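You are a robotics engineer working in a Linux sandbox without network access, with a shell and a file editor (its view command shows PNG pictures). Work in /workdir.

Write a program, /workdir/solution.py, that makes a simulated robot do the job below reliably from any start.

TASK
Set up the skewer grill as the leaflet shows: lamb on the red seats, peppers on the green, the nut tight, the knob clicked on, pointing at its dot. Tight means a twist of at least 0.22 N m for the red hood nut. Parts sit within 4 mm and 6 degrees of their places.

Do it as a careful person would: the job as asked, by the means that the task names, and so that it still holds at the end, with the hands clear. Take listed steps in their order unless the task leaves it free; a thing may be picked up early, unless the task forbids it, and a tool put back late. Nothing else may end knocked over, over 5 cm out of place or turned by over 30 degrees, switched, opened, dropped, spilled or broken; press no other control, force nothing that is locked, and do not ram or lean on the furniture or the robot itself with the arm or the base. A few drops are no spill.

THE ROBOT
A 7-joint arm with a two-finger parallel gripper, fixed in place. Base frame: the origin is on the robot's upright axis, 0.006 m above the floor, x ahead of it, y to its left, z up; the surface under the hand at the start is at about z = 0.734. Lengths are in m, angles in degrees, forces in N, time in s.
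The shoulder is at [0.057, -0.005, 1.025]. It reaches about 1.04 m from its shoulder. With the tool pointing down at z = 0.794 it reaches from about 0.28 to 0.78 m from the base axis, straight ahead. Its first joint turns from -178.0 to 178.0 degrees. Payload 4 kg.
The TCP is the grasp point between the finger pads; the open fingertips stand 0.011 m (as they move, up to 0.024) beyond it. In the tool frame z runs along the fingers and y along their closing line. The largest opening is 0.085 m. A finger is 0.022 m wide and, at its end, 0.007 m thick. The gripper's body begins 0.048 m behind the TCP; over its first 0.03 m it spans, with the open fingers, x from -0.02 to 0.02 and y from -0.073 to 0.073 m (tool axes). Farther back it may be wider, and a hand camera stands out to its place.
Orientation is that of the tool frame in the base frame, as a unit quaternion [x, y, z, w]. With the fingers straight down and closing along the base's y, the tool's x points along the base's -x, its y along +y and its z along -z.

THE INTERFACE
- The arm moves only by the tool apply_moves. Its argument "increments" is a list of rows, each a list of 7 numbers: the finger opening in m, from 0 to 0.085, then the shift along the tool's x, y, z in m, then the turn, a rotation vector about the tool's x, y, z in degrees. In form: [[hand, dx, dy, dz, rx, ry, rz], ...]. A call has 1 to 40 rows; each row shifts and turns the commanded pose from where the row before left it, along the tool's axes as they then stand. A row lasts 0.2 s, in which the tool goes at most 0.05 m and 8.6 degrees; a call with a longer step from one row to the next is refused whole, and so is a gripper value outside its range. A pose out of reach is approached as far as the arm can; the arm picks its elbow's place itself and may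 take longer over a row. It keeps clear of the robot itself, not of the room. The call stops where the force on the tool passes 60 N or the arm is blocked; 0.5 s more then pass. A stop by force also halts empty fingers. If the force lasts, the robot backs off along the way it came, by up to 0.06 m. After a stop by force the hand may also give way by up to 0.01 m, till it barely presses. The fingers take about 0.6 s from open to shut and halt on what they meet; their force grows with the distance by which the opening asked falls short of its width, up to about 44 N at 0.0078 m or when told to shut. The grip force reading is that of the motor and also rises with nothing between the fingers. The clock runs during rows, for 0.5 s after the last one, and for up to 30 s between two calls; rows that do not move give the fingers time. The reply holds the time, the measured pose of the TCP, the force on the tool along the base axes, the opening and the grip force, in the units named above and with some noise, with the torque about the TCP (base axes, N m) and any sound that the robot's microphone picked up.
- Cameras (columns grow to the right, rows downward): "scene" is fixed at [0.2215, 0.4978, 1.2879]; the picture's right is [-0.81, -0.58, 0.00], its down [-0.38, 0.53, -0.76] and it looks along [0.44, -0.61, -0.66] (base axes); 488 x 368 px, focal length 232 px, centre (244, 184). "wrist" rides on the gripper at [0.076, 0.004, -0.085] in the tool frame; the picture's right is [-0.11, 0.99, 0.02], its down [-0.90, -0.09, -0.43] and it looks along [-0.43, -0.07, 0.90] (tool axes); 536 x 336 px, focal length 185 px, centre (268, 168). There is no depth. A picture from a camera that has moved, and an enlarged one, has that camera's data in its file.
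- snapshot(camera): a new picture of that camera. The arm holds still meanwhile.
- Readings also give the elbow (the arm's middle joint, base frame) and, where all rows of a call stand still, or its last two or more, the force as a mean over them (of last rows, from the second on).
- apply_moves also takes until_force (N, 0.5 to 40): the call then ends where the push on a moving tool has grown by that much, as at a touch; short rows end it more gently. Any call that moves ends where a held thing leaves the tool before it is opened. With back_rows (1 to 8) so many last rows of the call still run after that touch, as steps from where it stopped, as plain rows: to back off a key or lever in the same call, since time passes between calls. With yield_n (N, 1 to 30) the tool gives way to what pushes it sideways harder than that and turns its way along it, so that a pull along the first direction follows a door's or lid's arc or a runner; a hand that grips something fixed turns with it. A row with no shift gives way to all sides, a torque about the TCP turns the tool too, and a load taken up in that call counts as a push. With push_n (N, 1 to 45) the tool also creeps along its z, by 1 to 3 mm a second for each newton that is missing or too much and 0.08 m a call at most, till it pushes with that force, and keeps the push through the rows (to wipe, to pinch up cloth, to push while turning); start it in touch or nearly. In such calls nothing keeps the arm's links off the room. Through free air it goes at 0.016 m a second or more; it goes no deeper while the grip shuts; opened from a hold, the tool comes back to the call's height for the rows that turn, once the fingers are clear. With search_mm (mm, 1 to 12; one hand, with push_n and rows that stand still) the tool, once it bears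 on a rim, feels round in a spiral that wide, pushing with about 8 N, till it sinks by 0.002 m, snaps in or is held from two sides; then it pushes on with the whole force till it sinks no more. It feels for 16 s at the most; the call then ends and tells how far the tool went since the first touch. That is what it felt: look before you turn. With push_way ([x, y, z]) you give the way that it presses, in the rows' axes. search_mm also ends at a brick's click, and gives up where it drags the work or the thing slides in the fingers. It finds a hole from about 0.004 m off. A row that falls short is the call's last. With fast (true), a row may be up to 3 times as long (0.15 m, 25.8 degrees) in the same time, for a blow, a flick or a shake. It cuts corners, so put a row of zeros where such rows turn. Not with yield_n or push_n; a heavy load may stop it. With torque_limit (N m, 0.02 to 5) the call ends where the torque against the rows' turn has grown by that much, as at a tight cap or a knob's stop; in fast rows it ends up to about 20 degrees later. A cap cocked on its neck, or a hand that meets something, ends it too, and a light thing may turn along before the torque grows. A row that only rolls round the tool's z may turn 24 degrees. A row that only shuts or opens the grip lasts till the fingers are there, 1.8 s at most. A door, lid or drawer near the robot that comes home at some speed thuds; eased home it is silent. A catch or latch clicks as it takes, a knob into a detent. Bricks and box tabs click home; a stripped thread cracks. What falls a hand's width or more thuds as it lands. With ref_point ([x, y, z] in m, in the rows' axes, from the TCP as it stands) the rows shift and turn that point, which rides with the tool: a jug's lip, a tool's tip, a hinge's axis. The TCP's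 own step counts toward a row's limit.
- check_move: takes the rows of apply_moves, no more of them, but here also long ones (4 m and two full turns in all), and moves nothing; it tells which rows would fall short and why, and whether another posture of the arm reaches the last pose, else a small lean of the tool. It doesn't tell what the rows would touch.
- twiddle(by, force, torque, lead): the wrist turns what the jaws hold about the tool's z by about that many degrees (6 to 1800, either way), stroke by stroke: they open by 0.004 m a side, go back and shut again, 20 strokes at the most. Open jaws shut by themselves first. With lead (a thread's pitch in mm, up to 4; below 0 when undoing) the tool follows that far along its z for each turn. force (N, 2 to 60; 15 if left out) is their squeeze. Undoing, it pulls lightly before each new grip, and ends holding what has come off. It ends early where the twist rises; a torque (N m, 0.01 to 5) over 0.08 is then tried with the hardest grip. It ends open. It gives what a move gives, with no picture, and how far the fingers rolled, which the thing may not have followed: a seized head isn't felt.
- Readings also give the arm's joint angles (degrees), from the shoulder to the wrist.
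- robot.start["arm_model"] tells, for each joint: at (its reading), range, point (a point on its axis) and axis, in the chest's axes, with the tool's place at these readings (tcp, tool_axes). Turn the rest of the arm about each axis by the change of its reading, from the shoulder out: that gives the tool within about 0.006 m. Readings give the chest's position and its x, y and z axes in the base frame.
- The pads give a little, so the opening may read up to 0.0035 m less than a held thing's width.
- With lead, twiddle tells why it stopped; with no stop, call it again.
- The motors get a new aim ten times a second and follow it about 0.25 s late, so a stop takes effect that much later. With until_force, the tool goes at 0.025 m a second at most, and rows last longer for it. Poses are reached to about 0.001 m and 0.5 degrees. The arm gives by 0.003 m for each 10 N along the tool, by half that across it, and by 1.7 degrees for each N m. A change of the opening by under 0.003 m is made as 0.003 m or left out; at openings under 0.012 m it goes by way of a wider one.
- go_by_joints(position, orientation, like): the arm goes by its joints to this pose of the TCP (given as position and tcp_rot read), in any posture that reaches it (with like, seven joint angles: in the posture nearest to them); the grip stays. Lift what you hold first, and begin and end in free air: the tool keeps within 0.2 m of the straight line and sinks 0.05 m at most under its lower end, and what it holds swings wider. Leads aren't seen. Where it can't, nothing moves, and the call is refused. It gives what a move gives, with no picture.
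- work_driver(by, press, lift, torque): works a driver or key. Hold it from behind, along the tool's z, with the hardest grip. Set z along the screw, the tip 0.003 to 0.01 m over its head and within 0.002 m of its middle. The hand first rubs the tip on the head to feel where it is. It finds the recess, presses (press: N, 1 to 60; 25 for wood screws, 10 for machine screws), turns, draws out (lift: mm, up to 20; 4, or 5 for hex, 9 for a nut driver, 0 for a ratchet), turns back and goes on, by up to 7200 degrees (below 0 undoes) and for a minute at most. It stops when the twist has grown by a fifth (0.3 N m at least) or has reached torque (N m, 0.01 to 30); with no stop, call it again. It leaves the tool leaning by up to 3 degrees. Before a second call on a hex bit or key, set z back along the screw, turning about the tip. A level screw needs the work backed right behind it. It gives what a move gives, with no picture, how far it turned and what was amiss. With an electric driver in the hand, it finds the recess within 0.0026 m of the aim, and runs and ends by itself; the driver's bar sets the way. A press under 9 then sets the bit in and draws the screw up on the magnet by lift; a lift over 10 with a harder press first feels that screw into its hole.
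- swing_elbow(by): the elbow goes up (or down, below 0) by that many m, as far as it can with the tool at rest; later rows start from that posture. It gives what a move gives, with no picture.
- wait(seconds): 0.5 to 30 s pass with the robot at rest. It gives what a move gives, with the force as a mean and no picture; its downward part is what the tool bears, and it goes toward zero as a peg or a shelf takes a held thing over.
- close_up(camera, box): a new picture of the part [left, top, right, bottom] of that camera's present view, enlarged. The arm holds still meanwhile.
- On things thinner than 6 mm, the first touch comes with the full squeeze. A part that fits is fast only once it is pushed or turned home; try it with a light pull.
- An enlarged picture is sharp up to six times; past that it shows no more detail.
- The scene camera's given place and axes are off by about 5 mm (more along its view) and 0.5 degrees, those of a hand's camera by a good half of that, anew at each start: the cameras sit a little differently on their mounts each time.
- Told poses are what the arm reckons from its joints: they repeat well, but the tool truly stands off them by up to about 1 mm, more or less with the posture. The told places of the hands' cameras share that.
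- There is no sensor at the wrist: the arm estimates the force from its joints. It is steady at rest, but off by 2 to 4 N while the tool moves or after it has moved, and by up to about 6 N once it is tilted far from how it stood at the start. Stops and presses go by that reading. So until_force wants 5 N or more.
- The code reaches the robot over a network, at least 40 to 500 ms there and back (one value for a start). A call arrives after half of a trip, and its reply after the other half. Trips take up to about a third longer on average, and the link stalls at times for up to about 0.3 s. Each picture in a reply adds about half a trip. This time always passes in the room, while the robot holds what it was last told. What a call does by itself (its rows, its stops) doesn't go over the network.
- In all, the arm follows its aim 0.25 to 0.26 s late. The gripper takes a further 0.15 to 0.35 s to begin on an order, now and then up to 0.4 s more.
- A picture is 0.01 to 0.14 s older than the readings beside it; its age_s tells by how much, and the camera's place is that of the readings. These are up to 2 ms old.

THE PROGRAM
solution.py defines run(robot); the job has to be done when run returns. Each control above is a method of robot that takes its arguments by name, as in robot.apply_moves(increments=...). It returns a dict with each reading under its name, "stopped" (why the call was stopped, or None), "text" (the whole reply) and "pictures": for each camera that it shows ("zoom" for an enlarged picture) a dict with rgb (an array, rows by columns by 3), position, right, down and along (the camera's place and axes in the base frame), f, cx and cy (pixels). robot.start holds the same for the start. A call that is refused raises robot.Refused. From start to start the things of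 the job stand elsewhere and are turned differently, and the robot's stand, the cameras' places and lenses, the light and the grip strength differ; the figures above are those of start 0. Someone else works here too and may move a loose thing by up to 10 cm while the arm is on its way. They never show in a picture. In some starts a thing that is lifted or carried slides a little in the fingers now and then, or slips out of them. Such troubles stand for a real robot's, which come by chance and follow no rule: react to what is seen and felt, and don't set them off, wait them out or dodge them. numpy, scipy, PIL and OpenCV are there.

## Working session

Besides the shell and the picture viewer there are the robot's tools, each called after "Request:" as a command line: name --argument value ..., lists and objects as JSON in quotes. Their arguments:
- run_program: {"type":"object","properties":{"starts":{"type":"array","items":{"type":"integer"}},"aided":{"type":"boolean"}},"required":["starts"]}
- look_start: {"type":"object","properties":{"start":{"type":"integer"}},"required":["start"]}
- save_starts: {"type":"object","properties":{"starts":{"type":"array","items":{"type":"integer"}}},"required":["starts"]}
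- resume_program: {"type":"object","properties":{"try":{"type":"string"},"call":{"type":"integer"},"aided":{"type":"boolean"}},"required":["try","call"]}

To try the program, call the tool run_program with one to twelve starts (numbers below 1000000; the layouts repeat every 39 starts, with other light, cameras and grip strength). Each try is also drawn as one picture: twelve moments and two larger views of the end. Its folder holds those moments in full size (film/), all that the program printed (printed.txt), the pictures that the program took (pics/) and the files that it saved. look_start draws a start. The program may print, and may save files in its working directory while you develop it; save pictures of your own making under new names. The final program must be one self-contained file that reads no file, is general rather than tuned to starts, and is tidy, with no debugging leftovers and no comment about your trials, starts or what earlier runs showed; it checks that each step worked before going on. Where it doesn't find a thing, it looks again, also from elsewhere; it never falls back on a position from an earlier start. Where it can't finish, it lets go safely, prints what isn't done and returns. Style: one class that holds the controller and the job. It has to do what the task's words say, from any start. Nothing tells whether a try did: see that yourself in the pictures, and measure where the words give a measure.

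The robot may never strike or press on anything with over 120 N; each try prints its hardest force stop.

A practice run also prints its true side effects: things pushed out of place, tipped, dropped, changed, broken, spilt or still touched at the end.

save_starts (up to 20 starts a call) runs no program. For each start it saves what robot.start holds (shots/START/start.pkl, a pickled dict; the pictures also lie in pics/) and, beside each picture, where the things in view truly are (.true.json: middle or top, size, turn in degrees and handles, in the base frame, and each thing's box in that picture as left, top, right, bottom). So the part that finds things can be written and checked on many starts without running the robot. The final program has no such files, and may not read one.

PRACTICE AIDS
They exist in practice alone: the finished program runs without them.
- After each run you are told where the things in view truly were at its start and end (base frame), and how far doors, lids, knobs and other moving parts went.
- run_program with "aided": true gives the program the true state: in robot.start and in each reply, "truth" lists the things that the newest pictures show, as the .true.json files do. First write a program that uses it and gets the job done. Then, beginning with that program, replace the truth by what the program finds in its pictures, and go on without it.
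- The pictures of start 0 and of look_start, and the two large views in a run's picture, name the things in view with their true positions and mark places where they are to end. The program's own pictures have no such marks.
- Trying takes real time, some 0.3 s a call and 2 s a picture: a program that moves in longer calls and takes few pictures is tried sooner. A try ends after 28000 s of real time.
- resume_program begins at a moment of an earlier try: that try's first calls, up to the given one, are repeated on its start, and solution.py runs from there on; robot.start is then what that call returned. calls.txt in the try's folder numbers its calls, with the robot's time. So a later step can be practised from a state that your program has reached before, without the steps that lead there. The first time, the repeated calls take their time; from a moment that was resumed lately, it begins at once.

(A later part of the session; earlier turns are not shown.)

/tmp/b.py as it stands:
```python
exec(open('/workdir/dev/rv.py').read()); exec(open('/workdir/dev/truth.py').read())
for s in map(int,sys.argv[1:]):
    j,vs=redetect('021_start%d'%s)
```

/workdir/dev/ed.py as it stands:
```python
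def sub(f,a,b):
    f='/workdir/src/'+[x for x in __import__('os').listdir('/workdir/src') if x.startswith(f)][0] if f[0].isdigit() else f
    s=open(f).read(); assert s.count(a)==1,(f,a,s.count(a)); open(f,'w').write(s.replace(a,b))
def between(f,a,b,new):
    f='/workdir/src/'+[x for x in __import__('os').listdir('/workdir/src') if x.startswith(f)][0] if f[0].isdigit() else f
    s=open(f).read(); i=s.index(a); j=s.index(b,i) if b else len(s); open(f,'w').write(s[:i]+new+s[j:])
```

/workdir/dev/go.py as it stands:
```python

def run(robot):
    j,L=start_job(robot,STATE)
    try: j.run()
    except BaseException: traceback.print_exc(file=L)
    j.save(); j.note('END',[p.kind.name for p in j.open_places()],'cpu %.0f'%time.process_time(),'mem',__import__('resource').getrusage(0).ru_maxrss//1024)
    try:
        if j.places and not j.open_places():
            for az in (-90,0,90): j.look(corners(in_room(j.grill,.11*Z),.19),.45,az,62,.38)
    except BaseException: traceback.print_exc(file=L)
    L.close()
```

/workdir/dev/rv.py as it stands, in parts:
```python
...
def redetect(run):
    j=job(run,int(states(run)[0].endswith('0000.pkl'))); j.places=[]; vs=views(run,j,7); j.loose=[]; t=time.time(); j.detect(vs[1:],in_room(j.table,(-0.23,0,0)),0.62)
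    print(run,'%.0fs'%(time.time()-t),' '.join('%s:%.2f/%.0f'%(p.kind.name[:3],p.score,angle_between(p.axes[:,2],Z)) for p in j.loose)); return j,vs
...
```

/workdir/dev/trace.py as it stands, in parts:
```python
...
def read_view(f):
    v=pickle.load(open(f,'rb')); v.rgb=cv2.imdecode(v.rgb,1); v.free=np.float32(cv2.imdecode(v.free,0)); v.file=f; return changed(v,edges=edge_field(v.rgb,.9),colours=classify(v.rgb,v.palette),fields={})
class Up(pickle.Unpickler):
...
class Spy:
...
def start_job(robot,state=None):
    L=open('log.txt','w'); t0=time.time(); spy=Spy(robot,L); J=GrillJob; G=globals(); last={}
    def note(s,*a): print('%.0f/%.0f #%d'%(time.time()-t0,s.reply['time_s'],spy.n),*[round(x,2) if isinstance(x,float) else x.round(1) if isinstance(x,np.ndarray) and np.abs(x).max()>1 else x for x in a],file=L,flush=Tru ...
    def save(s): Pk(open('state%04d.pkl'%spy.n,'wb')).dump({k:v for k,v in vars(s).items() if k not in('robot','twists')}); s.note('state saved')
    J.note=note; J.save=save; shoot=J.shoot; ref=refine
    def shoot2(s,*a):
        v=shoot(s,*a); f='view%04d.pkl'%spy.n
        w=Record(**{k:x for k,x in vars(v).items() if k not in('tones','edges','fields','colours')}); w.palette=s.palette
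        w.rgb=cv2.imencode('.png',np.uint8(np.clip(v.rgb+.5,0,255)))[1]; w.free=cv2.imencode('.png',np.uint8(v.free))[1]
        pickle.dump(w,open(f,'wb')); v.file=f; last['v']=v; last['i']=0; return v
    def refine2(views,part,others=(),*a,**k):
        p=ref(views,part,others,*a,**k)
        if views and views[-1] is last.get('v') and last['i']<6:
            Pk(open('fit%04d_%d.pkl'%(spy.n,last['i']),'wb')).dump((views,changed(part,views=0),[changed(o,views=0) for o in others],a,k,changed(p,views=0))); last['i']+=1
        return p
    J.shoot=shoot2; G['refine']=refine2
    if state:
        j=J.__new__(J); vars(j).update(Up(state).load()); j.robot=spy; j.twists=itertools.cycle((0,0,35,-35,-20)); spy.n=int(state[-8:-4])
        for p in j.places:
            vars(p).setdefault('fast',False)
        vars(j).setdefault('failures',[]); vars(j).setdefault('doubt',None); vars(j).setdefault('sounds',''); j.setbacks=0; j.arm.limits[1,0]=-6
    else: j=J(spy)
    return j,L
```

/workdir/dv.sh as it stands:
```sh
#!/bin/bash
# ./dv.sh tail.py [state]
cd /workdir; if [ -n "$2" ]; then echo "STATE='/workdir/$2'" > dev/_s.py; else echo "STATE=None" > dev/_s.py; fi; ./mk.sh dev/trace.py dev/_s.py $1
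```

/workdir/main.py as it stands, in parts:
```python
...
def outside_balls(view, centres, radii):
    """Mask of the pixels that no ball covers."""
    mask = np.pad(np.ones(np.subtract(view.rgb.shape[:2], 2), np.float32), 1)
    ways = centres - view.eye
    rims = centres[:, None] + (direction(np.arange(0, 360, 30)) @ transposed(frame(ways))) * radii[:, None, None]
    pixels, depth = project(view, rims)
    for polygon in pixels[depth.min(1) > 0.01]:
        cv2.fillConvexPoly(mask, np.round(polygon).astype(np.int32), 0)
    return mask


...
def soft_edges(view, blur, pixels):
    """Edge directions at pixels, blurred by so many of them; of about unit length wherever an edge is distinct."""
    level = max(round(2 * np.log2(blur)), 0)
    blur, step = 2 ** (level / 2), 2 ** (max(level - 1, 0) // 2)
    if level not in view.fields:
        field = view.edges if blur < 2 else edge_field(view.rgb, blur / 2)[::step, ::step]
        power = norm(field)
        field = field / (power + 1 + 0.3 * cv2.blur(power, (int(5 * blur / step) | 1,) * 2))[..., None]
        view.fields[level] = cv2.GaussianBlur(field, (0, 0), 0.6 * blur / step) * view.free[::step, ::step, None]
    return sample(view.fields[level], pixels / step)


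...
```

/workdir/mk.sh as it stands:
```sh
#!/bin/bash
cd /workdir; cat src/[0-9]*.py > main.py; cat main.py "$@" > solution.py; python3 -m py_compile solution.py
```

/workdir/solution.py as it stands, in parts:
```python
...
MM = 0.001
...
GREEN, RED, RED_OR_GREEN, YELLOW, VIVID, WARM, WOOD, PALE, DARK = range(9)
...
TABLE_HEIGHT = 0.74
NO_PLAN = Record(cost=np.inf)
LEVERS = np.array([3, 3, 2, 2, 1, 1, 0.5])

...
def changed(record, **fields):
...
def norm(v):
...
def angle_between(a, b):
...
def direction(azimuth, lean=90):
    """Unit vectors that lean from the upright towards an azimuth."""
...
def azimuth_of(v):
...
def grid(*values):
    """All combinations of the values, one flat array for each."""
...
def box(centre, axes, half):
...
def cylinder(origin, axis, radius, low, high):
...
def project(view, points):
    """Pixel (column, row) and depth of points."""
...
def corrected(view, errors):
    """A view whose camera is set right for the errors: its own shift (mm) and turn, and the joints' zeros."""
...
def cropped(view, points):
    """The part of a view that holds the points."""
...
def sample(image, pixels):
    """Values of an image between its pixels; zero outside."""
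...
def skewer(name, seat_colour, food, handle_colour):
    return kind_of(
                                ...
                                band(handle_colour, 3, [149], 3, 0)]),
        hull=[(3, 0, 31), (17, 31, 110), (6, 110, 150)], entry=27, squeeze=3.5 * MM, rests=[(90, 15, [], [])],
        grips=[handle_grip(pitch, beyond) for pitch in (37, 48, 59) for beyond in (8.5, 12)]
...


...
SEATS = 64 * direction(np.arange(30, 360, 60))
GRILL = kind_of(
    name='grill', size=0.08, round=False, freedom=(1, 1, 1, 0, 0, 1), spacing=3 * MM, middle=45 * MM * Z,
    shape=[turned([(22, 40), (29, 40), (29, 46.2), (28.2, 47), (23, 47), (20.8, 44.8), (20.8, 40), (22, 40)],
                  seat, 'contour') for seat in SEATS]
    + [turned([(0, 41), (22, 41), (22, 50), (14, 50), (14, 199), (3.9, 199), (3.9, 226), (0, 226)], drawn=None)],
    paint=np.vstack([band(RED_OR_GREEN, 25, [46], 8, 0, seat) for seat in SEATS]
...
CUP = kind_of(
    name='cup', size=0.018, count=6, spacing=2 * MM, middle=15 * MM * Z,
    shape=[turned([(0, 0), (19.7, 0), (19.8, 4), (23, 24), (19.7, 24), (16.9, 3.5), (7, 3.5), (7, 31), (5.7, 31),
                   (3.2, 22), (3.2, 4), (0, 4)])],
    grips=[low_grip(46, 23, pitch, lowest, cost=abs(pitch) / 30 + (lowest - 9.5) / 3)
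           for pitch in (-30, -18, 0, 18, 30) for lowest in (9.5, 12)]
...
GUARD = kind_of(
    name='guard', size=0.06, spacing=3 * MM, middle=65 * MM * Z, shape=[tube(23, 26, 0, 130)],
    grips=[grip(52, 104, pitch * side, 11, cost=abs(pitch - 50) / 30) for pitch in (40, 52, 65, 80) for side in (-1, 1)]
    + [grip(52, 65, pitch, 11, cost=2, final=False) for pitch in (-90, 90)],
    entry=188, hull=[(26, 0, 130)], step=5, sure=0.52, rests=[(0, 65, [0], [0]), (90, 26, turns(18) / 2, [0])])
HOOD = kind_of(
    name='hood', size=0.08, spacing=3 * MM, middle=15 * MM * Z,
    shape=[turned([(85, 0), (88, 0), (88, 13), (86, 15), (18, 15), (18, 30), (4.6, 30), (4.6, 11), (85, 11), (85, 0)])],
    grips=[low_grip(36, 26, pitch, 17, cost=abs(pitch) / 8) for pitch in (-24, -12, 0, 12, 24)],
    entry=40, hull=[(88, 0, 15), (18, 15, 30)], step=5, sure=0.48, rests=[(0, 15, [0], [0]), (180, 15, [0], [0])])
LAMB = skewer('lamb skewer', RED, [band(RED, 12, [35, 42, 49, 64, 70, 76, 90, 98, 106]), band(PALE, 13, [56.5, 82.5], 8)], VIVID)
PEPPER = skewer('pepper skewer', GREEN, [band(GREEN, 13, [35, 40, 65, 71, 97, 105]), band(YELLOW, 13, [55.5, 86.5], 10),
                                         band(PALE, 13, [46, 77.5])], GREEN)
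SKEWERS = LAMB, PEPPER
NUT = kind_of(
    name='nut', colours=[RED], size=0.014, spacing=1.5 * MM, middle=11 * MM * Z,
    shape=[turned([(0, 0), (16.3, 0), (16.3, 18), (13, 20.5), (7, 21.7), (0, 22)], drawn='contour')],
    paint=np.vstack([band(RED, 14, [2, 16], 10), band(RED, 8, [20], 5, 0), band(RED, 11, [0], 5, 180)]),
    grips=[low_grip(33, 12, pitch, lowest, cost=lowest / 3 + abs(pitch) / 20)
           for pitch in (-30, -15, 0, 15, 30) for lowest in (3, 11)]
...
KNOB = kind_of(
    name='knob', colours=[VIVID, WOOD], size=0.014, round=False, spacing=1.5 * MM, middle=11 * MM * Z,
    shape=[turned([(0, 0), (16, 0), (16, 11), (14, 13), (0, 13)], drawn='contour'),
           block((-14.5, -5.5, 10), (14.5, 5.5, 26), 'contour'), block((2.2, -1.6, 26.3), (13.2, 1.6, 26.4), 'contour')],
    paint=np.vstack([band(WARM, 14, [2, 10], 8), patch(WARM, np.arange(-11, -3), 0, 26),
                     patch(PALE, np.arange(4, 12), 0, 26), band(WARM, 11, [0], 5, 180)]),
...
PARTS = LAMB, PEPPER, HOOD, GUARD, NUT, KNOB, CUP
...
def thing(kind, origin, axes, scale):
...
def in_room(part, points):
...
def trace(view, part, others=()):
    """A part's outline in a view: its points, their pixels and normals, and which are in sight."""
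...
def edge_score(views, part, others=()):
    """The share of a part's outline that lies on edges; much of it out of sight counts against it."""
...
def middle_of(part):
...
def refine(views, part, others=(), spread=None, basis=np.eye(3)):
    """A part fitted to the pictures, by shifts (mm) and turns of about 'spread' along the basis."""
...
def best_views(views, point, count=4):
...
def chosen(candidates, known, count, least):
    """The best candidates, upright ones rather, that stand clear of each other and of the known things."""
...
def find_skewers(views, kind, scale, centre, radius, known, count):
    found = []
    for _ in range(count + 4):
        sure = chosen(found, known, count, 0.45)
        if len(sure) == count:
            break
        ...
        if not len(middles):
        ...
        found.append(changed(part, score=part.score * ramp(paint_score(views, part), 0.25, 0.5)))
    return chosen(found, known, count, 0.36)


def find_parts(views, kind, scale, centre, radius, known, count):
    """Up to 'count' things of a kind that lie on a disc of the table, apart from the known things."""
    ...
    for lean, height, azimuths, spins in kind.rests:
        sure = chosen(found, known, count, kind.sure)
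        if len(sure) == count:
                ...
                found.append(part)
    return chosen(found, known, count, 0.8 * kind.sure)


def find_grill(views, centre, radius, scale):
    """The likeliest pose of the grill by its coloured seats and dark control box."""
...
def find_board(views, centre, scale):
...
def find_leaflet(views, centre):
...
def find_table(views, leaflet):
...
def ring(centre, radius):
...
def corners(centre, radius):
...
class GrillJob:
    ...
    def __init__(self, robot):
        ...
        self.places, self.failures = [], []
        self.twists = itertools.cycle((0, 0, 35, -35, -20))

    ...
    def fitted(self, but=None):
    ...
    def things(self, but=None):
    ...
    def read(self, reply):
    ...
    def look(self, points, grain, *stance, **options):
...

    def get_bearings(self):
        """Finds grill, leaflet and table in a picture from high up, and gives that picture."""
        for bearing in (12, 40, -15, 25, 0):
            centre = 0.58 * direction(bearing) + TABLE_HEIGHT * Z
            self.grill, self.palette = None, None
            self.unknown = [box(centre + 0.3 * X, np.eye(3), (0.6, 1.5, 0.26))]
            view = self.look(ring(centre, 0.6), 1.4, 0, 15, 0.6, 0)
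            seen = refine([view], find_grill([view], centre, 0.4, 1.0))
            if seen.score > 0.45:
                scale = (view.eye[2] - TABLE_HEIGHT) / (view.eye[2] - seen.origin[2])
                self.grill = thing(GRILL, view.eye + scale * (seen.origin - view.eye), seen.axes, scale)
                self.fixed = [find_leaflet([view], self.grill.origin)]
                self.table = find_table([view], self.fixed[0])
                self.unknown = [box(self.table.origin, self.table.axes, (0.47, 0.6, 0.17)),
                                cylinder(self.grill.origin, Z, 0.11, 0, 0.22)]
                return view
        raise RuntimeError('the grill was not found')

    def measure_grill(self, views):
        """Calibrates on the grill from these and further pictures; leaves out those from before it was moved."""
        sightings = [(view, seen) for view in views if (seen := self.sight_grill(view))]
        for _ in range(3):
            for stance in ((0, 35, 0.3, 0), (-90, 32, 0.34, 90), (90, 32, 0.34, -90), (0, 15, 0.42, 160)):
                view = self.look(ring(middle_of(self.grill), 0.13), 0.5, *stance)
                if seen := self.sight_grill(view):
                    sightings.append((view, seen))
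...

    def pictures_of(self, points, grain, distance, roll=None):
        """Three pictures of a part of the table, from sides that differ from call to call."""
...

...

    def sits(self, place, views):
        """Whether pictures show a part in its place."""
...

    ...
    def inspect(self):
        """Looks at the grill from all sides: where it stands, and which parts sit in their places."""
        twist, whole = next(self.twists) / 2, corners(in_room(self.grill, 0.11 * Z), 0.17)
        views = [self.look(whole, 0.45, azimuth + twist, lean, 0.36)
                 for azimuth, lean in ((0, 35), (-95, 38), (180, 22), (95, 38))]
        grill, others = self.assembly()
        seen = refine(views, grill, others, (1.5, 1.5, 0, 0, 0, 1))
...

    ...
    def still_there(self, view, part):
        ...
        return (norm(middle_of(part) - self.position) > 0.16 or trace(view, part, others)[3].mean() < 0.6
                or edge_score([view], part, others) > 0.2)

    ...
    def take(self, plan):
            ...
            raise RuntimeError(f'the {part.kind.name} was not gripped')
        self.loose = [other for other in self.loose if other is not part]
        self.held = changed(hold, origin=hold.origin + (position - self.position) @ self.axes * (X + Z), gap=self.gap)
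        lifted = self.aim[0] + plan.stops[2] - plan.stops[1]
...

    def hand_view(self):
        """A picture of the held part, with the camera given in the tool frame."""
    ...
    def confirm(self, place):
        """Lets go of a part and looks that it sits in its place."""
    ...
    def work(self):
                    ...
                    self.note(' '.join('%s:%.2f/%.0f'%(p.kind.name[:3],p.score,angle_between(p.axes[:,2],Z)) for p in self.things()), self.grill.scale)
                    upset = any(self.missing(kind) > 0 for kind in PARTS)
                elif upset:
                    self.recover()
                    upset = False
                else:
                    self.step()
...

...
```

View /workdir/v/a.png

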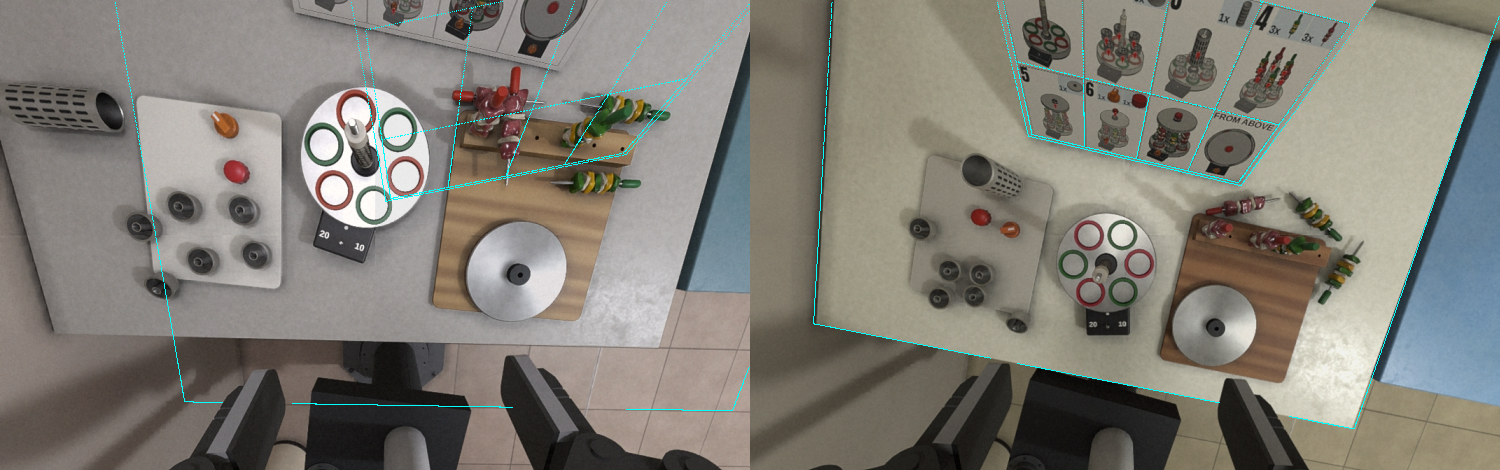

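```bash
cd /workdir; python - <<'E'
exec(open('dev/ed.py').read())
sub('00',"LEVERS =","""FROM_THE_FRONT = (-65, 30), (180, 5), (65, 30)
FROM_ALL_ROUND = (0, 33), (-100, 36), (180, 22), (100, 36)
LEVERS =""")
between('60',"    def get_bearings(self):","    def measure_grill(self, views):",'''    def get_bearings(self):
        """Finds grill, leaflet and table in two pictures from high up, and gives these."""
        for bearing in (12, 40, -15, 25, 0):
            centre = 0.58 * direction(bearing) + TABLE_HEIGHT * Z
            self.grill, self.table, self.palette, self.fixed = None, None, None, []
            self.unknown = [box(centre + 0.3 * X, np.eye(3), (0.6, 1.5, 0.26))]
            view = self.look(ring(centre, 0.6), 1.4, 0, 15, 0.6, 0)
            seen = refine([view], find_grill([view], centre, 0.4, 1.0))
            if seen.score < 0.45:
                continue
            scale = (view.eye[2] - TABLE_HEIGHT) / (view.eye[2] - seen.origin[2])
            self.grill = thing(GRILL, view.eye + scale * (seen.origin - view.eye), seen.axes, scale)
            views = [view, self.look(corners(self.grill.origin + (0.26, 0, 0.1), 0.42), 1.2, 0, 40, 0.6, 0)]
            self.fixed = [find_leaflet(views, self.grill.origin)]
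            self.table = find_table(views, self.fixed[0])
            if self.fixed[0].score + self.table.score > 0.65:
                self.unknown = [self.table_top(), cylinder(self.grill.origin, Z, 0.11, 0, 0.22)]
                return views
        raise RuntimeError('the grill was not found')

    def table_top(self):
        """The room over the table that loose parts may take up."""
        return box(self.table.origin, self.table.axes, (0.47, 0.6, 0.17))

''')
between('60',"    def pictures_of(self","    def sits(self",'''    def pictures_of(self, points, grain, distance, stances=FROM_ALL_ROUND, roll=None):
        """Pictures from several sides, which differ a little from call to call."""
        twist = next(self.twists)
        return [self.look(points, grain, azimuth + twist, lean, distance, roll) for azimuth, lean in stances]

    def pictures_of_table(self):
        views = []
        for side in (0.27, -0.27):
            points = in_room(self.table, np.column_stack(grid((-0.45, 0.05), side + np.array((-0.36, 0.36)), 0.05)))
            roll = azimuth_of(self.table.axes[:, 0]) - azimuth_of(points.mean(0))
            views += self.pictures_of(points, 0.8, 0.56, FROM_THE_FRONT, roll)
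        return views

    def pictures_of_rack(self):
        return self.pictures_of(ring(in_room(self.fixed[1], (0.01, 0, 0.05)), 0.25), 0.65, 0.42)

    def missing(self, kind):
        return kind.count - sum(part.kind is kind for part in self.things() + [self.held] * bool(self.held))

    def remember(self, part, views):
        room = corners(middle_of(part), 0.04 + 1.5 * part.kind.size)
        self.loose.append(changed(part, views=[cropped(view, room) for view in best_views(views, room.mean(0))]))

    def forget(self, part):
        self.loose = [other for other in self.loose if other is not part]

    def detect(self, views, centre, radius):
        """Takes stock of a disc of the table and of the grill there: forgets what is gone, finds what is missing."""
        for part in [part for part in self.loose if norm((middle_of(part) - centre)[:2]) < radius]:
            self.forget(part)
            seen = refine(best_views(views, middle_of(part)), part, self.things())
            if seen.score > max(0.9 * part.kind.sure, 0.8 * part.score) and self.missing(part.kind) > 0:
                self.remember(seen, views)
        levels = [(np.append(centre[:2], self.grill.origin[2]), radius + 0.04)]
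        if self.places and norm((centre - self.grill.origin)[:2]) < radius + 0.14:
            levels.append((in_room(self.grill, (0.02, 0, 0.034)), 0.13))
            levels += [(part.origin + 0.012 * Z, 0.08) for part in self.fitted() if part.kind is HOOD]
        for level, kind in itertools.product(levels, PARTS):
            if self.missing(kind) > 0:
                for part in find_parts(views, kind, self.grill.scale, *level, self.things(), self.missing(kind)):
                    self.remember(part, views)
                    self.note('found', kind.name, middle_of(part), part.score, round(angle_between(part.axes[:, 2], Z))) if self.places else 0

    def survey(self):
        """Finds the grill and all parts, and calibrates the camera on the way."""
        views = self.get_bearings() + self.pictures_of_table()
        view = self.measure_grill(views)
        views = [changed(corrected(view, self.errors), fields={}) for view in views]
        leaflet = find_leaflet(views[:2], self.grill.origin)
        self.table = find_table(views, leaflet)
        self.fixed = [leaflet, find_board(views, self.grill.origin, self.grill.scale)]
        self.search_table(views[2:])
        if any(self.missing(kind) > 0 for kind in PARTS):
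            self.search_table()
        colours = sample(view.colours, project(view, in_room(self.grill, GRILL.paint[:48, :3]))[0]).reshape(6, 8, -1)
        redness = colours[..., RED].mean(1) - colours[..., GREEN].mean(1)
        steps = ([(CUP, seat + 40 * Z) for seat in SEATS], [(GUARD, 40.5 * Z)],
                 [(LAMB if red > np.median(redness) else PEPPER, seat + 44 * Z) for seat, red in zip(SEATS, redness)],
                 [(HOOD, 188 * Z)], [(NUT, 226.3 * Z)], [(KNOB, 127 * X + 30 * Z)])
        self.places = [Record(step=step, kind=kind, origin=origin * MM, done=False, fast=False)
                       for step, places in enumerate(steps) for kind, origin in places]

    def search(self, centre, radius):
        """Looks anew at a part of the table."""
        area = ring(np.append(centre[:2], self.grill.origin[2] + 0.04), radius + 0.06)
        self.unknown = [cylinder(area.mean(0), Z, radius + 0.06, -0.04, 0.12)]
        self.detect(self.pictures_of(area, 3 * radius, 0.27 + radius), centre, radius)
        self.unknown = []

    def search_table(self, views=None):
        """Looks at the whole table, and more closely at the rack, whose skewers hide what lies near it."""
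        self.unknown = [self.table_top()]
        self.detect((views or self.pictures_of_table()) + self.pictures_of_rack(), in_room(self.table, -0.23 * X), 0.6)
        self.unknown = []

''')
sub('60',"""        twist, whole = next(self.twists) / 2, corners(in_room(self.grill, 0.11 * Z), 0.17)
        views = [self.look(whole, 0.45, azimuth + twist, lean, 0.36)
                 for azimuth, lean in ((0, 35), (-95, 38), (180, 22), (95, 38))]
""","""        views = self.pictures_of(corners(in_room(self.grill, 0.11 * Z), 0.17), 0.45, 0.36)
""")
sub('50',"itertools.cycle((0, 0, 35, -35, -20))","itertools.cycle((0, 0, 0, 25, -25, 12, -15))")
sub('70',"        self.loose = [other for other in self.loose if other is not part]\n","        self.forget(part)\n")
sub('70',"                    upset = any(self.missing(kind) > 0 for kind in PARTS)\n","                    upset = False\n")
sub('70',"or edge_score([view], part, others) > 0.2)","or edge_score([view], part, others) > 0.2 or refine([view], part, others).score > 0.42)")
sub('35',"squeeze=3.5 * MM, rests","squeeze=3.5 * MM, sure=0.45, rests")
sub('45',"sure = chosen(found, known, count, 0.45)","sure = chosen(found, known, count, kind.sure)")
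sub('45',"return chosen(found, known, count, 0.36)","return chosen(found, known, count, 0.8 * kind.sure)")
s=open('dev/trace.py').read()
s=s.replace("    J.shoot=shoot2;","""    confirm=J.confirm
    def confirm2(s,place):
        if place.kind in SKEWERS and s.held: s.hand_view(); s.note('after')
        return confirm(s,place)
    J.confirm=confirm2
    J.shoot=shoot2;""")
open('dev/trace.py','w').write(s)
s=open('lg').read()
s=s.replace("        if k=='rolled'","        if k=='after': continue\n        if k=='rolled'")
open('lg','w').write(s)
E
./dv.sh dev/go.py; python -c "import ast;ast.parse(open('/workdir/solution.py').read())"; grep -n "sweep" src/*.py; free -m | head -2
```

```text
               total        used        free      shared  buff/cache   available
Mem:            3984         369        3420          13         427        3615
```

```bash
cd /workdir; python - <<'E'
exec(open('dev/ed.py').read())
sub('60',"""            self.search_table()
        colours""","""            self.search_table()
        self.flats = [part.origin for part in self.loose if part.kind in (CUP, HOOD) and part.axes[2, 2] > 0.998]
        colours""")
sub('20',"np.ones(np.subtract(view.rgb.shape[:2], 2), np.float32)","np.ones(np.subtract(view.rgb.shape[:2], 2), np.uint8)")
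sub('20',"""        view.fields[level] = cv2.GaussianBlur(field, (0, 0), 0.6 * blur / step) * view.free[::step, ::step, None]
    return sample(view.fields[level], pixels / step)""","""        field = cv2.GaussianBlur(field, (0, 0), 0.6 * blur / step) * view.free[::step, ::step, None]
        view.fields[level] = np.int16(field * 1e4)
    return sample(view.fields[level], pixels / step) / np.float32(1e4)""")
s=open('dev/trace.py').read()
s=s.replace("v.free=np.float32(cv2.imdecode(v.free,0))","v.free=cv2.imdecode(v.free,0)")
open('dev/trace.py','w').write(s)
E
grep -n "\.free" src/*.py | cut -c1-170
```

```text
src/20_pictures.py:26:    pixels, size = project(view, points)[0].astype(int), np.array(view.free.shape[::-1])
src/20_pictures.py:76:        field = cv2.GaussianBlur(field, (0, 0), 0.6 * blur / step) * view.free[::step, ::step, None]
src/20_pictures.py:94:    rgb = sample(cv2.blur(np.float32(view.rgb), (3, 3)), pixels)[sample(view.free, pixels) > 0.9] + 3
src/40_fit.py:30:    seen = (sample(view.free, pixels) > 0.9) & unhidden(view, in_room(part, points), others)
src/45_search.py:41:    return np.all((pixels > border) & (pixels < np.array(view.free.shape[::-1]) - border), -1)
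src/45_search.py:71:        count = count + sample(view.free, pixels) @ norm(normals)
src/45_search.py:82:                              np.reshape(view.free.shape[::-1], (2, 1, 1)) - 1)
src/45_search.py:84:        weights = ramp(facing, -0.3, 0) * view.free[row, column]
src/45_search.py:114:    return np.repeat([shift, np.degrees(shift * MM / kind.size)], 3) * kind.freedom
src/45_search.py:151:    axes = frame(random.normal(size=(tries, 3)) * random.choice([0.1, 9, 9], (tries, 1)) * kind.freedom[3] + Z)
src/45_search.py:162:        mask, width = view.colours[..., colours].max(-1) * view.free / 255, size * view.f / view.distance
src/45_search.py:165:        total, count = total + sample(blobs, pixels), count + sample(view.free, pixels)
src/45_search.py:171:    mask, colours = np.zeros(view.free.shape, np.uint8), view.colours.copy()
src/45_search.py:196:    showing = [view for view in views if sample(view.free, project(view, point)[0]) > 0.5]
src/50_arm.py:254:        view.free = outside_balls(view, position + balls[:, :3] @ axes.T, balls[:, 3] + MM)
src/65_plan.py:90:        for (lean, height), spot in itertools.product(rests, self.free_spots(0.04 + 1.4 * kind.size)):
```

```bash
cd /workdir; sed -i 's|view.free / 255, size|view.free / np.float32(255), size|' src/45_search.py; ./dv.sh dev/go.py; sed -i 's/j.detect(vs\[1:\],in_room(j.table,(-0.23,0,0)),0.62)/j.detect(vs[1:],in_room(j.table,(-0.23,0,0)),0.6)/' dev/rv.py; python /tmp/b.py 8; (for i in $(seq 1 400); do free -m | awk '/Mem/{print $3}'; sleep 10; done > /tmp/mem.txt &) 
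```

```text
021_start8 49s lam:0.61/94 lam:0.55/89 lam:0.38/90 pep:0.70/3 pep:0.64/0 pep:0.59/2 hoo:0.59/0 gua:0.71/0 nut:0.82/2 kno:0.67/24 cup:0.66/0 cup:0.61/0 cup:0.60/0 cup:0.58/1 cup:0.53/0 cup:0.52/0
```

Request:
run_program --starts '[59,40,50,63,67,76]'

```text
start 59: the program ran to its end; ended at 1200 s after 768 calls; force stops 0; side effects: none; picture: runs/022_start59/film.png
truly, at the start (base frame, m): skewer grill middle [0.44, 0.148, 0.855], turned 124.0 degrees; drip cup middle [0.325, 0.494, 0.771], turned 78.0 degrees; drip cup middle [0.403, 0.423, 0.771], turned 149.0 degrees; drip cup middle [0.419, 0.33, 0.771], turned -172.0 degrees; drip cup middle [0.397, 0.51, 0.771], turned 62.0 degrees; drip cup middle [0.481, 0.432, 0.771], turned -167.0 degrees; drip cup middle [0.484, 0.327, 0.771], turned -126.0 degrees; lamb skewer middle [0.625, -0.011, 0.771], turned 11.0 degrees; pepper skewer middle [0.756, -0.127, 0.763], turned 47.0 degrees; lamb skewer middle [0.742, -0.012, 0.762], turned 15.0 degrees; pepper skewer middle [0.665, -0.126, 0.795], turned -54.0 degrees; lamb skewer middle [0.677, -0.075, 0.827], turned -79.0 degrees; pepper skewer middle [0.642, -0.258, 0.767], turned 46.0 degrees; heater guard middle [0.524, 0.522, 0.818], turned 143.0 degrees; grill hood middle [0.43, -0.158, 0.77], turned -89.0 degrees; red hood nut middle [0.617, 0.364, 0.767], turned 103.0 degrees
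truly, at the end (base frame, m): skewer grill middle [0.44, 0.148, 0.855], turned 124.0 degrees; drip cup middle [0.394, 0.08, 0.799], turned -92.0 degrees; drip cup middle [0.387, 0.183, 0.799], turned -101.0 degrees; drip cup middle [0.447, 0.188, 0.799], turned -171.0 degrees; drip cup middle [0.359, 0.13, 0.799], turned -125.0 degrees; drip cup middle [0.455, 0.085, 0.799], turned 170.0 degrees; drip cup middle [0.48, 0.139, 0.799], turned -88.0 degrees; pepper skewer middle [0.357, 0.127, 0.86], turned 69.0 degrees; lamb skewer middle [0.391, 0.077, 0.86], turned 149.0 degrees; pepper skewer middle [0.457, 0.081, 0.86], turned -174.0 degrees; lamb skewer middle [0.482, 0.141, 0.86], turned -76.0 degrees; pepper skewer middle [0.448, 0.193, 0.859], turned -86.0 degrees; heater guard middle [0.42, 0.134, 0.846], turned 142.0 degrees; grill hood middle [0.42, 0.135, 0.939], turned -15.0 degrees; red hood nut middle [0.42, 0.134, 0.964], turned 142.0 degrees; orange timer knob middle [0.52, 0.202, 0.788], turned 123.0 degrees
Mishap: things near the pepper skewer are not where they were.
Mishap: things near the hood are not where they were.
The grill is set up.

start 40: the program ran to its end; ended at 1343 s after 788 calls; force stops 0; side effects: none; picture: runs/022_start40/film.png
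truly, at the start (base frame, m): skewer grill middle [0.572, 0.248, 0.852], turned -90.0 degrees; drip cup middle [0.405, 0.531, 0.767], turned 100.0 degrees; drip cup middle [0.357, 0.499, 0.767], turned 58.0 degrees; drip cup middle [0.366, 0.383, 0.767], turned -30.0 degrees; drip cup middle [0.455, 0.632, 0.756], turned -145.0 degrees; drip cup middle [0.46, 0.495, 0.767], turned 4.0 degrees; drip cup middle [0.504, 0.419, 0.767], turned 32.0 degrees; lamb skewer middle [0.606, 0.106, 0.824], turned -84.0 degrees; pepper skewer middle [0.631, -0.026, 0.824], turned -88.0 degrees; lamb skewer middle [0.687, 0.07, 0.756], turned -148.0 degrees; pepper skewer middle [0.702, -0.096, 0.757], turned 150.0 degrees; lamb skewer middle [0.63, 0.018, 0.824], turned -88.0 degrees; pepper skewer middle [0.627, -0.164, 0.757], turned 74.0 degrees; heater guard middle [0.656, 0.534, 0.804], turned -27.0 degrees; grill hood middle [0.426, -0.057, 0.765], turned 16.0 degrees; red hood nut middle [0.626, 0.421, 0.762], turned 148.0 degrees
truly, at the end (base frame, m): skewer grill middle [0.572, 0.248, 0.852], turned -90.0 degrees; drip cup middle [0.599, 0.187, 0.795], turned -97.0 degrees; drip cup middle [0.544, 0.216, 0.795], turned 160.0 degrees; drip cup middle [0.653, 0.218, 0.795], turned -32.0 degrees; drip cup middle [0.652, 0.28, 0.795], turned 162.0 degrees; lamb skewer middle [0.602, 0.184, 0.857], turned -77.0 degrees; pepper skewer middle [0.65, 0.214, 0.857], turned 62.0 degrees; lamb skewer middle [0.543, 0.282, 0.857], turned 27.0 degrees; pepper skewer middle [0.545, 0.22, 0.857], turned -77.0 degrees; lamb skewer middle [0.654, 0.284, 0.857], turned -84.0 degrees; heater guard middle [0.599, 0.248, 0.843], turned -69.0 degrees; grill hood middle [0.597,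 0.248, 0.939], turned 110.0 degrees; red hood nut middle [0.598, 0.248, 0.964], turned 32.0 degrees; orange timer knob middle [0.474, 0.247, 0.783], turned -90.0 degrees; skewer board middle [0.506, -0.01, 0.759], turned -88.0 degrees; skewer grill leaflet middle [0.815, 0.279, 0.873], turned -85.0 degrees
Mishap: the lamb skewer slipped out of the fingers.
Mishap: the arm was stopped on its way.
The grill is set up.

start 50: the program ran to its end; ended at 1776 s after 1150 calls; force stops 0; side effects: none; picture: runs/022_start50/film.png
truly, at the start (base frame, m): skewer grill middle [0.577, 0.102, 0.857], turned -67.0 degrees; drip cup middle [0.402, 0.478, 0.769], turned 110.0 degrees; drip cup middle [0.449, 0.4, 0.774], turned -100.0 degrees; drip cup middle [0.468, 0.286, 0.774], turned 93.0 degrees; drip cup middle [0.468, 0.468, 0.774], turned -95.0 degrees; drip cup middle [0.549, 0.392, 0.774], turned -169.0 degrees; drip cup middle [0.547, 0.307, 0.774], turned -21.0 degrees; lamb skewer middle [0.693, -0.198, 0.829], turned -76.0 degrees; pepper skewer middle [0.789, -0.177, 0.765], turned 163.0 degrees; lamb skewer middle [0.767, -0.064, 0.764], turned 60.0 degrees; pepper skewer middle [0.682, -0.035, 0.83], turned -79.0 degrees; lamb skewer middle [0.698, -0.119, 0.83], turned -59.0 degrees; pepper skewer middle [0.723, -0.246, 0.83], turned -81.0 degrees; heater guard middle [0.652, 0.596, 0.774], turned -171.0 degrees; grill hood middle [0.535, -0.278, 0.773], turned 103.0 degrees; red hood nut middle [0.649, 0.355, 0.77], turned 84.0 degrees
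truly, at the end (base frame, m): skewer grill middle [0.577, 0.102, 0.857], turned -68.0 degrees; drip cup middle [0.54, 0.118, 0.802], turned 43.0 degrees; drip cup middle [0.563, 0.062, 0.802], turned 173.0 degrees; drip cup middle [0.623, 0.055, 0.802], turned 76.0 degrees; drip cup middle [0.637, 0.159, 0.802], turned 129.0 degrees; drip cup middle [0.66, 0.104, 0.802], turned -38.0 degrees; lamb skewer middle [0.624, 0.06, 0.862], turned -43.0 degrees; pepper skewer middle [0.561, 0.065, 0.862], turned -150.0 degrees; lamb skewer middle [0.537, 0.122, 0.862], turned -27.0 degrees; pepper skewer middle [0.66, 0.101, 0.862], turned -62.0 degrees; lamb skewer middle [0.637, 0.163, 0.862], turned -42.0 degrees; heater guard middle [0.599, 0.11, 0.849], turned -166.0 degrees; grill hood middle [0.599, 0.111, 0.942], turned 108.0 degrees; red hood nut middle [0.6, 0.111, 0.967], turned -2.0 degrees; orange timer knob middle [0.488, 0.065, 0.79], turned -68.0 degrees; skewer board middle [0.583, -0.166, 0.767], turned -79.0 degrees
Mishap: the guard was not gripped.
Mishap: the guard was not gripped.
Mishap: the guard was not gripped.
The grill is set up.

start 63: the program ran to its end; ended at 1398 s after 845 calls; force stops 0; side effects: none; picture: runs/022_start63/film.png
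truly, at the start (base frame, m): skewer grill middle [0.529, 0.044, 0.848], turned -81.0 degrees; drip cup middle [0.436, 0.37, 0.757], turned -57.0 degrees; drip cup middle [0.438, 0.291, 0.757], turned -152.0 degrees; drip cup middle [0.479, 0.22, 0.757], turned 9.0 degrees; drip cup middle [0.573, 0.374, 0.757], turned -147.0 degrees; drip cup middle [0.542, 0.319, 0.757], turned 29.0 degrees; drip cup middle [0.565, 0.232, 0.757], turned 173.0 degrees; lamb skewer middle [0.709, -0.069, 0.748], turned 50.0 degrees; pepper skewer middle [0.73, -0.189, 0.75], turned -148.0 degrees; lamb skewer middle [0.649, -0.142, 0.818], turned -78.0 degrees; pepper skewer middle [0.637, -0.303, 0.758], turned -178.0 degrees; lamb skewer middle [0.658, -0.187, 0.818], turned -78.0 degrees; pepper skewer middle [0.769, -0.257, 0.753], turned -4.0 degrees; heater guard middle [0.771, 0.365, 0.798], turned 57.0 degrees; grill hood middle [0.436, -0.198, 0.756], turned 150.0 degrees; red hood nut middle [0.612, 0.267, 0.752], turned 51.0 degrees
truly, at the end (base frame, m): skewer grill middle [0.529, 0.044, 0.848], turned -81.0 degrees; drip cup middle [0.495, 0.073, 0.788], turned 114.0 degrees; drip cup middle [0.505, 0.008, 0.788], turned 85.0 degrees; drip cup middle [0.567, -0.016, 0.788], turned -33.0 degrees; drip cup middle [0.608, 0.089, 0.788], turned -96.0 degrees; drip cup middle [0.617, 0.026, 0.788], turned 140.0 degrees; lamb skewer middle [0.492, 0.076, 0.853], turned 43.0 degrees; pepper skewer middle [0.501, 0.008, 0.853], turned 75.0 degrees; lamb skewer middle [0.607, 0.094, 0.853], turned -67.0 degrees; lamb skewer middle [0.566, -0.022, 0.853], turned 98.0 degrees; pepper skewer middle [0.618, 0.021, 0.853], turned 106.0 degrees; heater guard middle [0.556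, 0.048, 0.839], turned -4.0 degrees; grill hood middle [0.556, 0.048, 0.94], turned -142.0 degrees; red hood nut middle [0.556, 0.049, 0.966], turned -50.0 degrees; orange timer knob middle [0.427, 0.028, 0.776], turned -95.0 degrees; skewer board middle [0.535, -0.239, 0.75], turned -78.0 degrees
Mishap: things near the pepper skewer are not where they were.
Mishap: the pepper skewer slipped out of the fingers.
The grill is set up.

start 67: the program ran to its end; ended at 1362 s after 828 calls; force stops 0; side effects: none; picture: runs/022_start67/film.png
truly, at the start (base frame, m): skewer grill middle [0.58, 0.073, 0.844], turned -86.0 degrees; drip cup middle [0.486, 0.416, 0.761], turned -71.0 degrees; drip cup middle [0.512, 0.313, 0.761], turned 154.0 degrees; drip cup middle [0.478, 0.257, 0.761], turned 48.0 degrees; drip cup middle [0.698, 0.23, 0.761], turned 19.0 degrees; drip cup middle [0.59, 0.322, 0.761], turned -49.0 degrees; drip cup middle [0.545, 0.226, 0.761], turned -85.0 degrees; lamb skewer middle [0.761, -0.107, 0.75], turned 25.0 degrees; pepper skewer middle [0.613, -0.255, 0.761], turned -25.0 degrees; lamb skewer middle [0.714, -0.153, 0.771], turned 155.0 degrees; pepper skewer middle [0.745, -0.275, 0.752], turned -34.0 degrees; lamb skewer middle [0.765, -0.18, 0.758], turned -13.0 degrees; pepper skewer middle [0.831, -0.31, 0.75], turned 168.0 degrees; heater guard middle [0.784, 0.349, 0.797], turned 23.0 degrees; grill hood middle [0.411, -0.201, 0.759], turned 177.0 degrees; red hood nut middle [0.671, 0.282, 0.756], turned -110.0 degrees
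truly, at the end (base frame, m): skewer grill middle [0.58, 0.073, 0.844], turned -86.0 degrees; drip cup middle [0.551, 0.101, 0.788], turned 58.0 degrees; drip cup middle [0.659, 0.049, 0.788], turned -27.0 degrees; drip cup middle [0.555, 0.041, 0.788], turned 99.0 degrees; drip cup middle [0.609, 0.015, 0.788], turned -125.0 degrees; drip cup middle [0.654, 0.108, 0.788], turned 40.0 degrees; lamb skewer middle [0.547, 0.103, 0.848], turned -20.0 degrees; pepper skewer middle [0.555, 0.037, 0.848], turned 89.0 degrees; lamb skewer middle [0.652, 0.111, 0.848], turned 1.0 degrees; lamb skewer middle [0.607, 0.011, 0.848], turned 27.0 degrees; pepper skewer middle [0.663, 0.047, 0.848], turned -111.0 degrees; heater guard middle [0.605, 0.074, 0.835], turned -36.0 degrees; grill hood middle [0.605, 0.074, 0.928], turned -107.0 degrees; red hood nut middle [0.605, 0.075, 0.953], turned -125.0 degrees; orange timer knob middle [0.485, 0.066, 0.777], turned -85.0 degrees; skewer board middle [0.545, -0.223, 0.754], turned -93.0 degrees
Mishap: things near the pepper skewer are not where they were.
The grill is set up.

start 76: the program ran to its end; ended at 1926 s after 1213 calls; force stops 0; side effects: none; picture: runs/022_start76/film.png
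truly, at the start (base frame, m): skewer grill middle [0.609, -0.006, 0.861], turned -111.0 degrees; drip cup middle [0.489, 0.378, 0.757], turned -48.0 degrees; drip cup middle [0.48, 0.297, 0.767], turned -125.0 degrees; drip cup middle [0.501, 0.135, 0.767], turned 33.0 degrees; drip cup middle [0.517, 0.328, 0.767], turned 114.0 degrees; drip cup middle [0.569, 0.238, 0.767], turned 57.0 degrees; drip cup middle [0.633, 0.146, 0.767], turned -24.0 degrees; lamb skewer middle [0.741, -0.122, 0.756], turned -11.0 degrees; pepper skewer middle [0.712, -0.312, 0.758], turned 26.0 degrees; lamb skewer middle [0.646, -0.216, 0.83], turned -97.0 degrees; pepper skewer middle [0.698, -0.373, 0.759], turned 177.0 degrees; lamb skewer middle [0.751, -0.204, 0.757], turned -17.0 degrees; pepper skewer middle [0.549, -0.422, 0.769], turned 45.0 degrees; heater guard middle [0.639, 0.327, 0.82], turned 148.0 degrees; grill hood middle [0.458, -0.253, 0.767], turned 9.0 degrees; red hood nut middle [0.758, 0.222, 0.752], turned -117.0 degrees
truly, at the end (base frame, m): skewer grill middle [0.609, -0.006, 0.861], turned -111.0 degrees; drip cup middle [0.569, -0.026, 0.799], turned -56.0 degrees; drip cup middle [0.66, 0.046, 0.799], turned -105.0 degrees; drip cup middle [0.702, -0.004, 0.799], turned 142.0 degrees; drip cup middle [0.593, 0.036, 0.799], turned 21.0 degrees; drip cup middle [0.612, -0.079, 0.799], turned 165.0 degrees; drip cup middle [0.678, -0.068, 0.799], turned -40.0 degrees; lamb skewer middle [0.591, 0.04, 0.867], turned 121.0 degrees; pepper skewer middle [0.565, -0.029, 0.866], turned 135.0 degrees; lamb skewer middle [0.705, 0.001, 0.866], turned -53.0 degrees; pepper skewer middle [0.66, 0.052, 0.866], turned -57.0 degrees; lamb skewer middle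 [0.609, -0.076, 0.867], turned 9.0 degrees; pepper skewer middle [0.679, -0.072, 0.867], turned 51.0 degrees; heater guard middle [0.636, -0.015, 0.852], turned 124.0 degrees; grill hood middle [0.635, -0.016, 0.956], turned 80.0 degrees; red hood nut middle [0.635, -0.016, 0.984], turned 125.0 degrees
Mishap: the lamb skewer slipped out of the fingers.
Mishap: the pepper skewer slipped out of the fingers.
Mishap: the nut met something over its place.
Mishap: things near the nut are not where they were.
The grill is set up.
```

```bash
cd /workdir; sort -n /tmp/mem.txt | tail -1; ./lg 022_start{59,40,50,63,67,76} | cut -c1-150
```

```text
3590
== 022_start59 1438/1175 refused 0
#89 16 parts 
  ok: cup@89 cup@115 cup@140 cup@166 cup@194 cup@220 gua@247 lam@279 pep@315 pep@351
#358 pregrasp 0.38 0.02 [0.133 0.218 -0.125]
#358 MISHAP things near the pepper are not where they were
  ok: +p pep@406 lam@446 pep@482 lam@521 hoo@581
#587 MISHAP things near the hood are not where they were
  ok: hoo@636 nut@674 r2050 kno@717
#738 height 8.91
call 739 {'row 6: sank', 'went': [-0.0009, 0.0001, -0.0077]} F [1.4, 1.9, 2.7]
#740 searched 1.5
#750 END [] cpu 139 mem 720
== 022_start40 1578/1312 refused 6
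#88 16 parts 
  ok: cup@88 cup@114 cup@142 cup@171 cup@201 cup@228 gua@253 lam@282 pep@318 lam@360 pep@398 pep@437 lam*@475
#491 MISHAP the lamb slipped out of the fingers
call 492 go_by_joints {'stopped': 'the held thing left the tool', 'heard': 'thud'} F [1.2, -0.7, -9.3]
#492 MISHAP the arm was stopped on its way
  ok: +l lam*@540 +l lam@584 hoo@649
#679 height 27.58
call 680 {'row 6: sank', 'went': [-0.0015, -0.0015, 0.0001]} F [0.8, 1.7, -0.3]
#681 searched 2.07
  ok: nut@688
#707 grill 0.4 331 [-0.7 -2.3 0.]
  ok: r1871 kno@727
#761 END [] cpu 140 mem 737
== 022_start50 1959/1743 refused 5
#89 16 parts 
  ok: cup@89 cup@115 cup@140 cup@169 cup@197 cup@221 gua@248
#261 MISHAP the guard was not gripped
  ok: +g gua@370
#375 pregrasp 0.34 0.32 [0.9 -0.589 0.637]
#381 MISHAP the guard was not gripped
  ok: +g gua@490
#503 MISHAP the guard was not gripped
  ok: +g gua@612 lam@640 pep@678 lam@715 pep@753 pep*@788 +p pep@835
#866 height 28.47
  ok: lam*@896 +l lam@945 hoo@1009 nut@1045 r1804 kno@1087
#1124 END [] cpu 273 mem 727
== 022_start63 1644/1370 refused 4
#89 16 parts 
  ok: cup@89 cup@116 cup@143 cup@169 cup@196 cup@223 gua@251 lam@282 lam@318 pep@359 pep@401 lam@439 pep*@476
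#483 pregrasp 0.39 0.25 [0.037 0.001 0.081]
#483 MISHAP things near the pepper are not where they were
  ok: pep*@531 +p pep@578
call 595 go_by_joints {'stopped': 'the held thing left the tool'} F [-1.2, 1.8, -1.7]
#595 MISHAP the pepper slipped out of the fingers
  ok: +p pep@643 hoo@707 nut@744 r1834 kno@784
#806 grill 0.32 509 [0.036 -0.217 0.]
#809 height 8.81
call 810 {'row 6: sank', 'went': [-0.0007, 0.0005, 0.0002]} F [0.3, 0.8, 1.1]
#811 searched 1.6
#822 END [] cpu 150 mem 723
== 022_start67 1613/1334 refused 6
#89 16 parts 
  ok: cup@89 cup@116 cup@143 cup@171 cup@198 cup@226 gua@252 lam@283 pep@321 lam@361
#387 grill 0.57 699 [-0. 1.9 0.]
  ok: pep@400
#408 pregrasp 0.5 0.1 [0.099 0.122 -0.2]
#408 MISHAP things near the pepper are not where they were
  ok: pep@456 lam*@495 +l lam@543 pep*@581 +p pep@629 hoo@688 nut@725
#746 grill 0.35 357 [0.173 -0.15 0.]
  ok: r2516 kno@766
#791 height 10.92
call 792 {'row 6: sank', 'went': [-0.0017, -0.0022, -0.0088]} F [1.5, 1.6, 3.7]
#793 searched 2.16
#802 END [] cpu 147 mem 716
== 022_start76 2059/1894 refused 9
#90 16 parts lea:0.48/31
  ok: cup@90 cup@118 cup@146 cup@174 cup@202 cup@230 gua@258 lam@290 pep@326
#353 point 0.4 [-1.8 -0. -0.]
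  ok: pep*@373 +p pep@419 lam*@455 +l lam@507
call 518 {'row 6: the held thing left the tool'} F [0.0, -2.0, -1.3]
#518 MISHAP the lamb slipped out of the fingers
  ok: +l lam@566 lam*@607
#623 hold 0.38 [-0.187 -0.073 -0.885] [0. -0. 0.]
  ok: +l lam@657
#695 sits lamb 0.45 [-0.2 0. 2.1] 1.16
  ok: pep*@695
#703 pregrasp 0.57 0.38 [-0.014 -0.129 0.198]
  ok: +p pep@746
call 761 go_by_joints {'stopped': 'the held thing left the tool'} F [0.3, -1.7, 0.6]
#761 MISHAP the pepper slipped out of the fingers
  ok: +p pep@810 hoo@875
#910 sits hood 0.7 [-0.5 -0.2 2.9] 0.06
  ok: nut@910
#924 hold 0.78 [-5.5 0.5 -5.9] [-0.3 -29.7 -0.2]
#931 MISHAP the nut met something over its place
  ok: +n
#989 inspect 0.42 [-0.238 0.281 0.] 0.09
  ok: nut@1013
#1019 pregrasp 0.58 0.01 [-0.022 -0.004 0.028]
#1019 MISHAP things near the nut are not where they were
#1044 inspect 0.4 [0.286 -0.361 0.] 0.17
  ok: +n nut@1068
#1087 grill 0.26 290 [-1.7 0.1 0.]
  ok: r1906 kno*@1107 +k kno@1150
#1168 grill 0.39 529 [1.9 -1.6 0.]
#1171 height 11.13
call 1172 {'row 6: sank', 'went': [-0.0015, 0.0003, -0.009]} F [0.2, 0.2, 0.7]
#1173 searched 2.13
#1183 END [] cpu 202 mem 720
```

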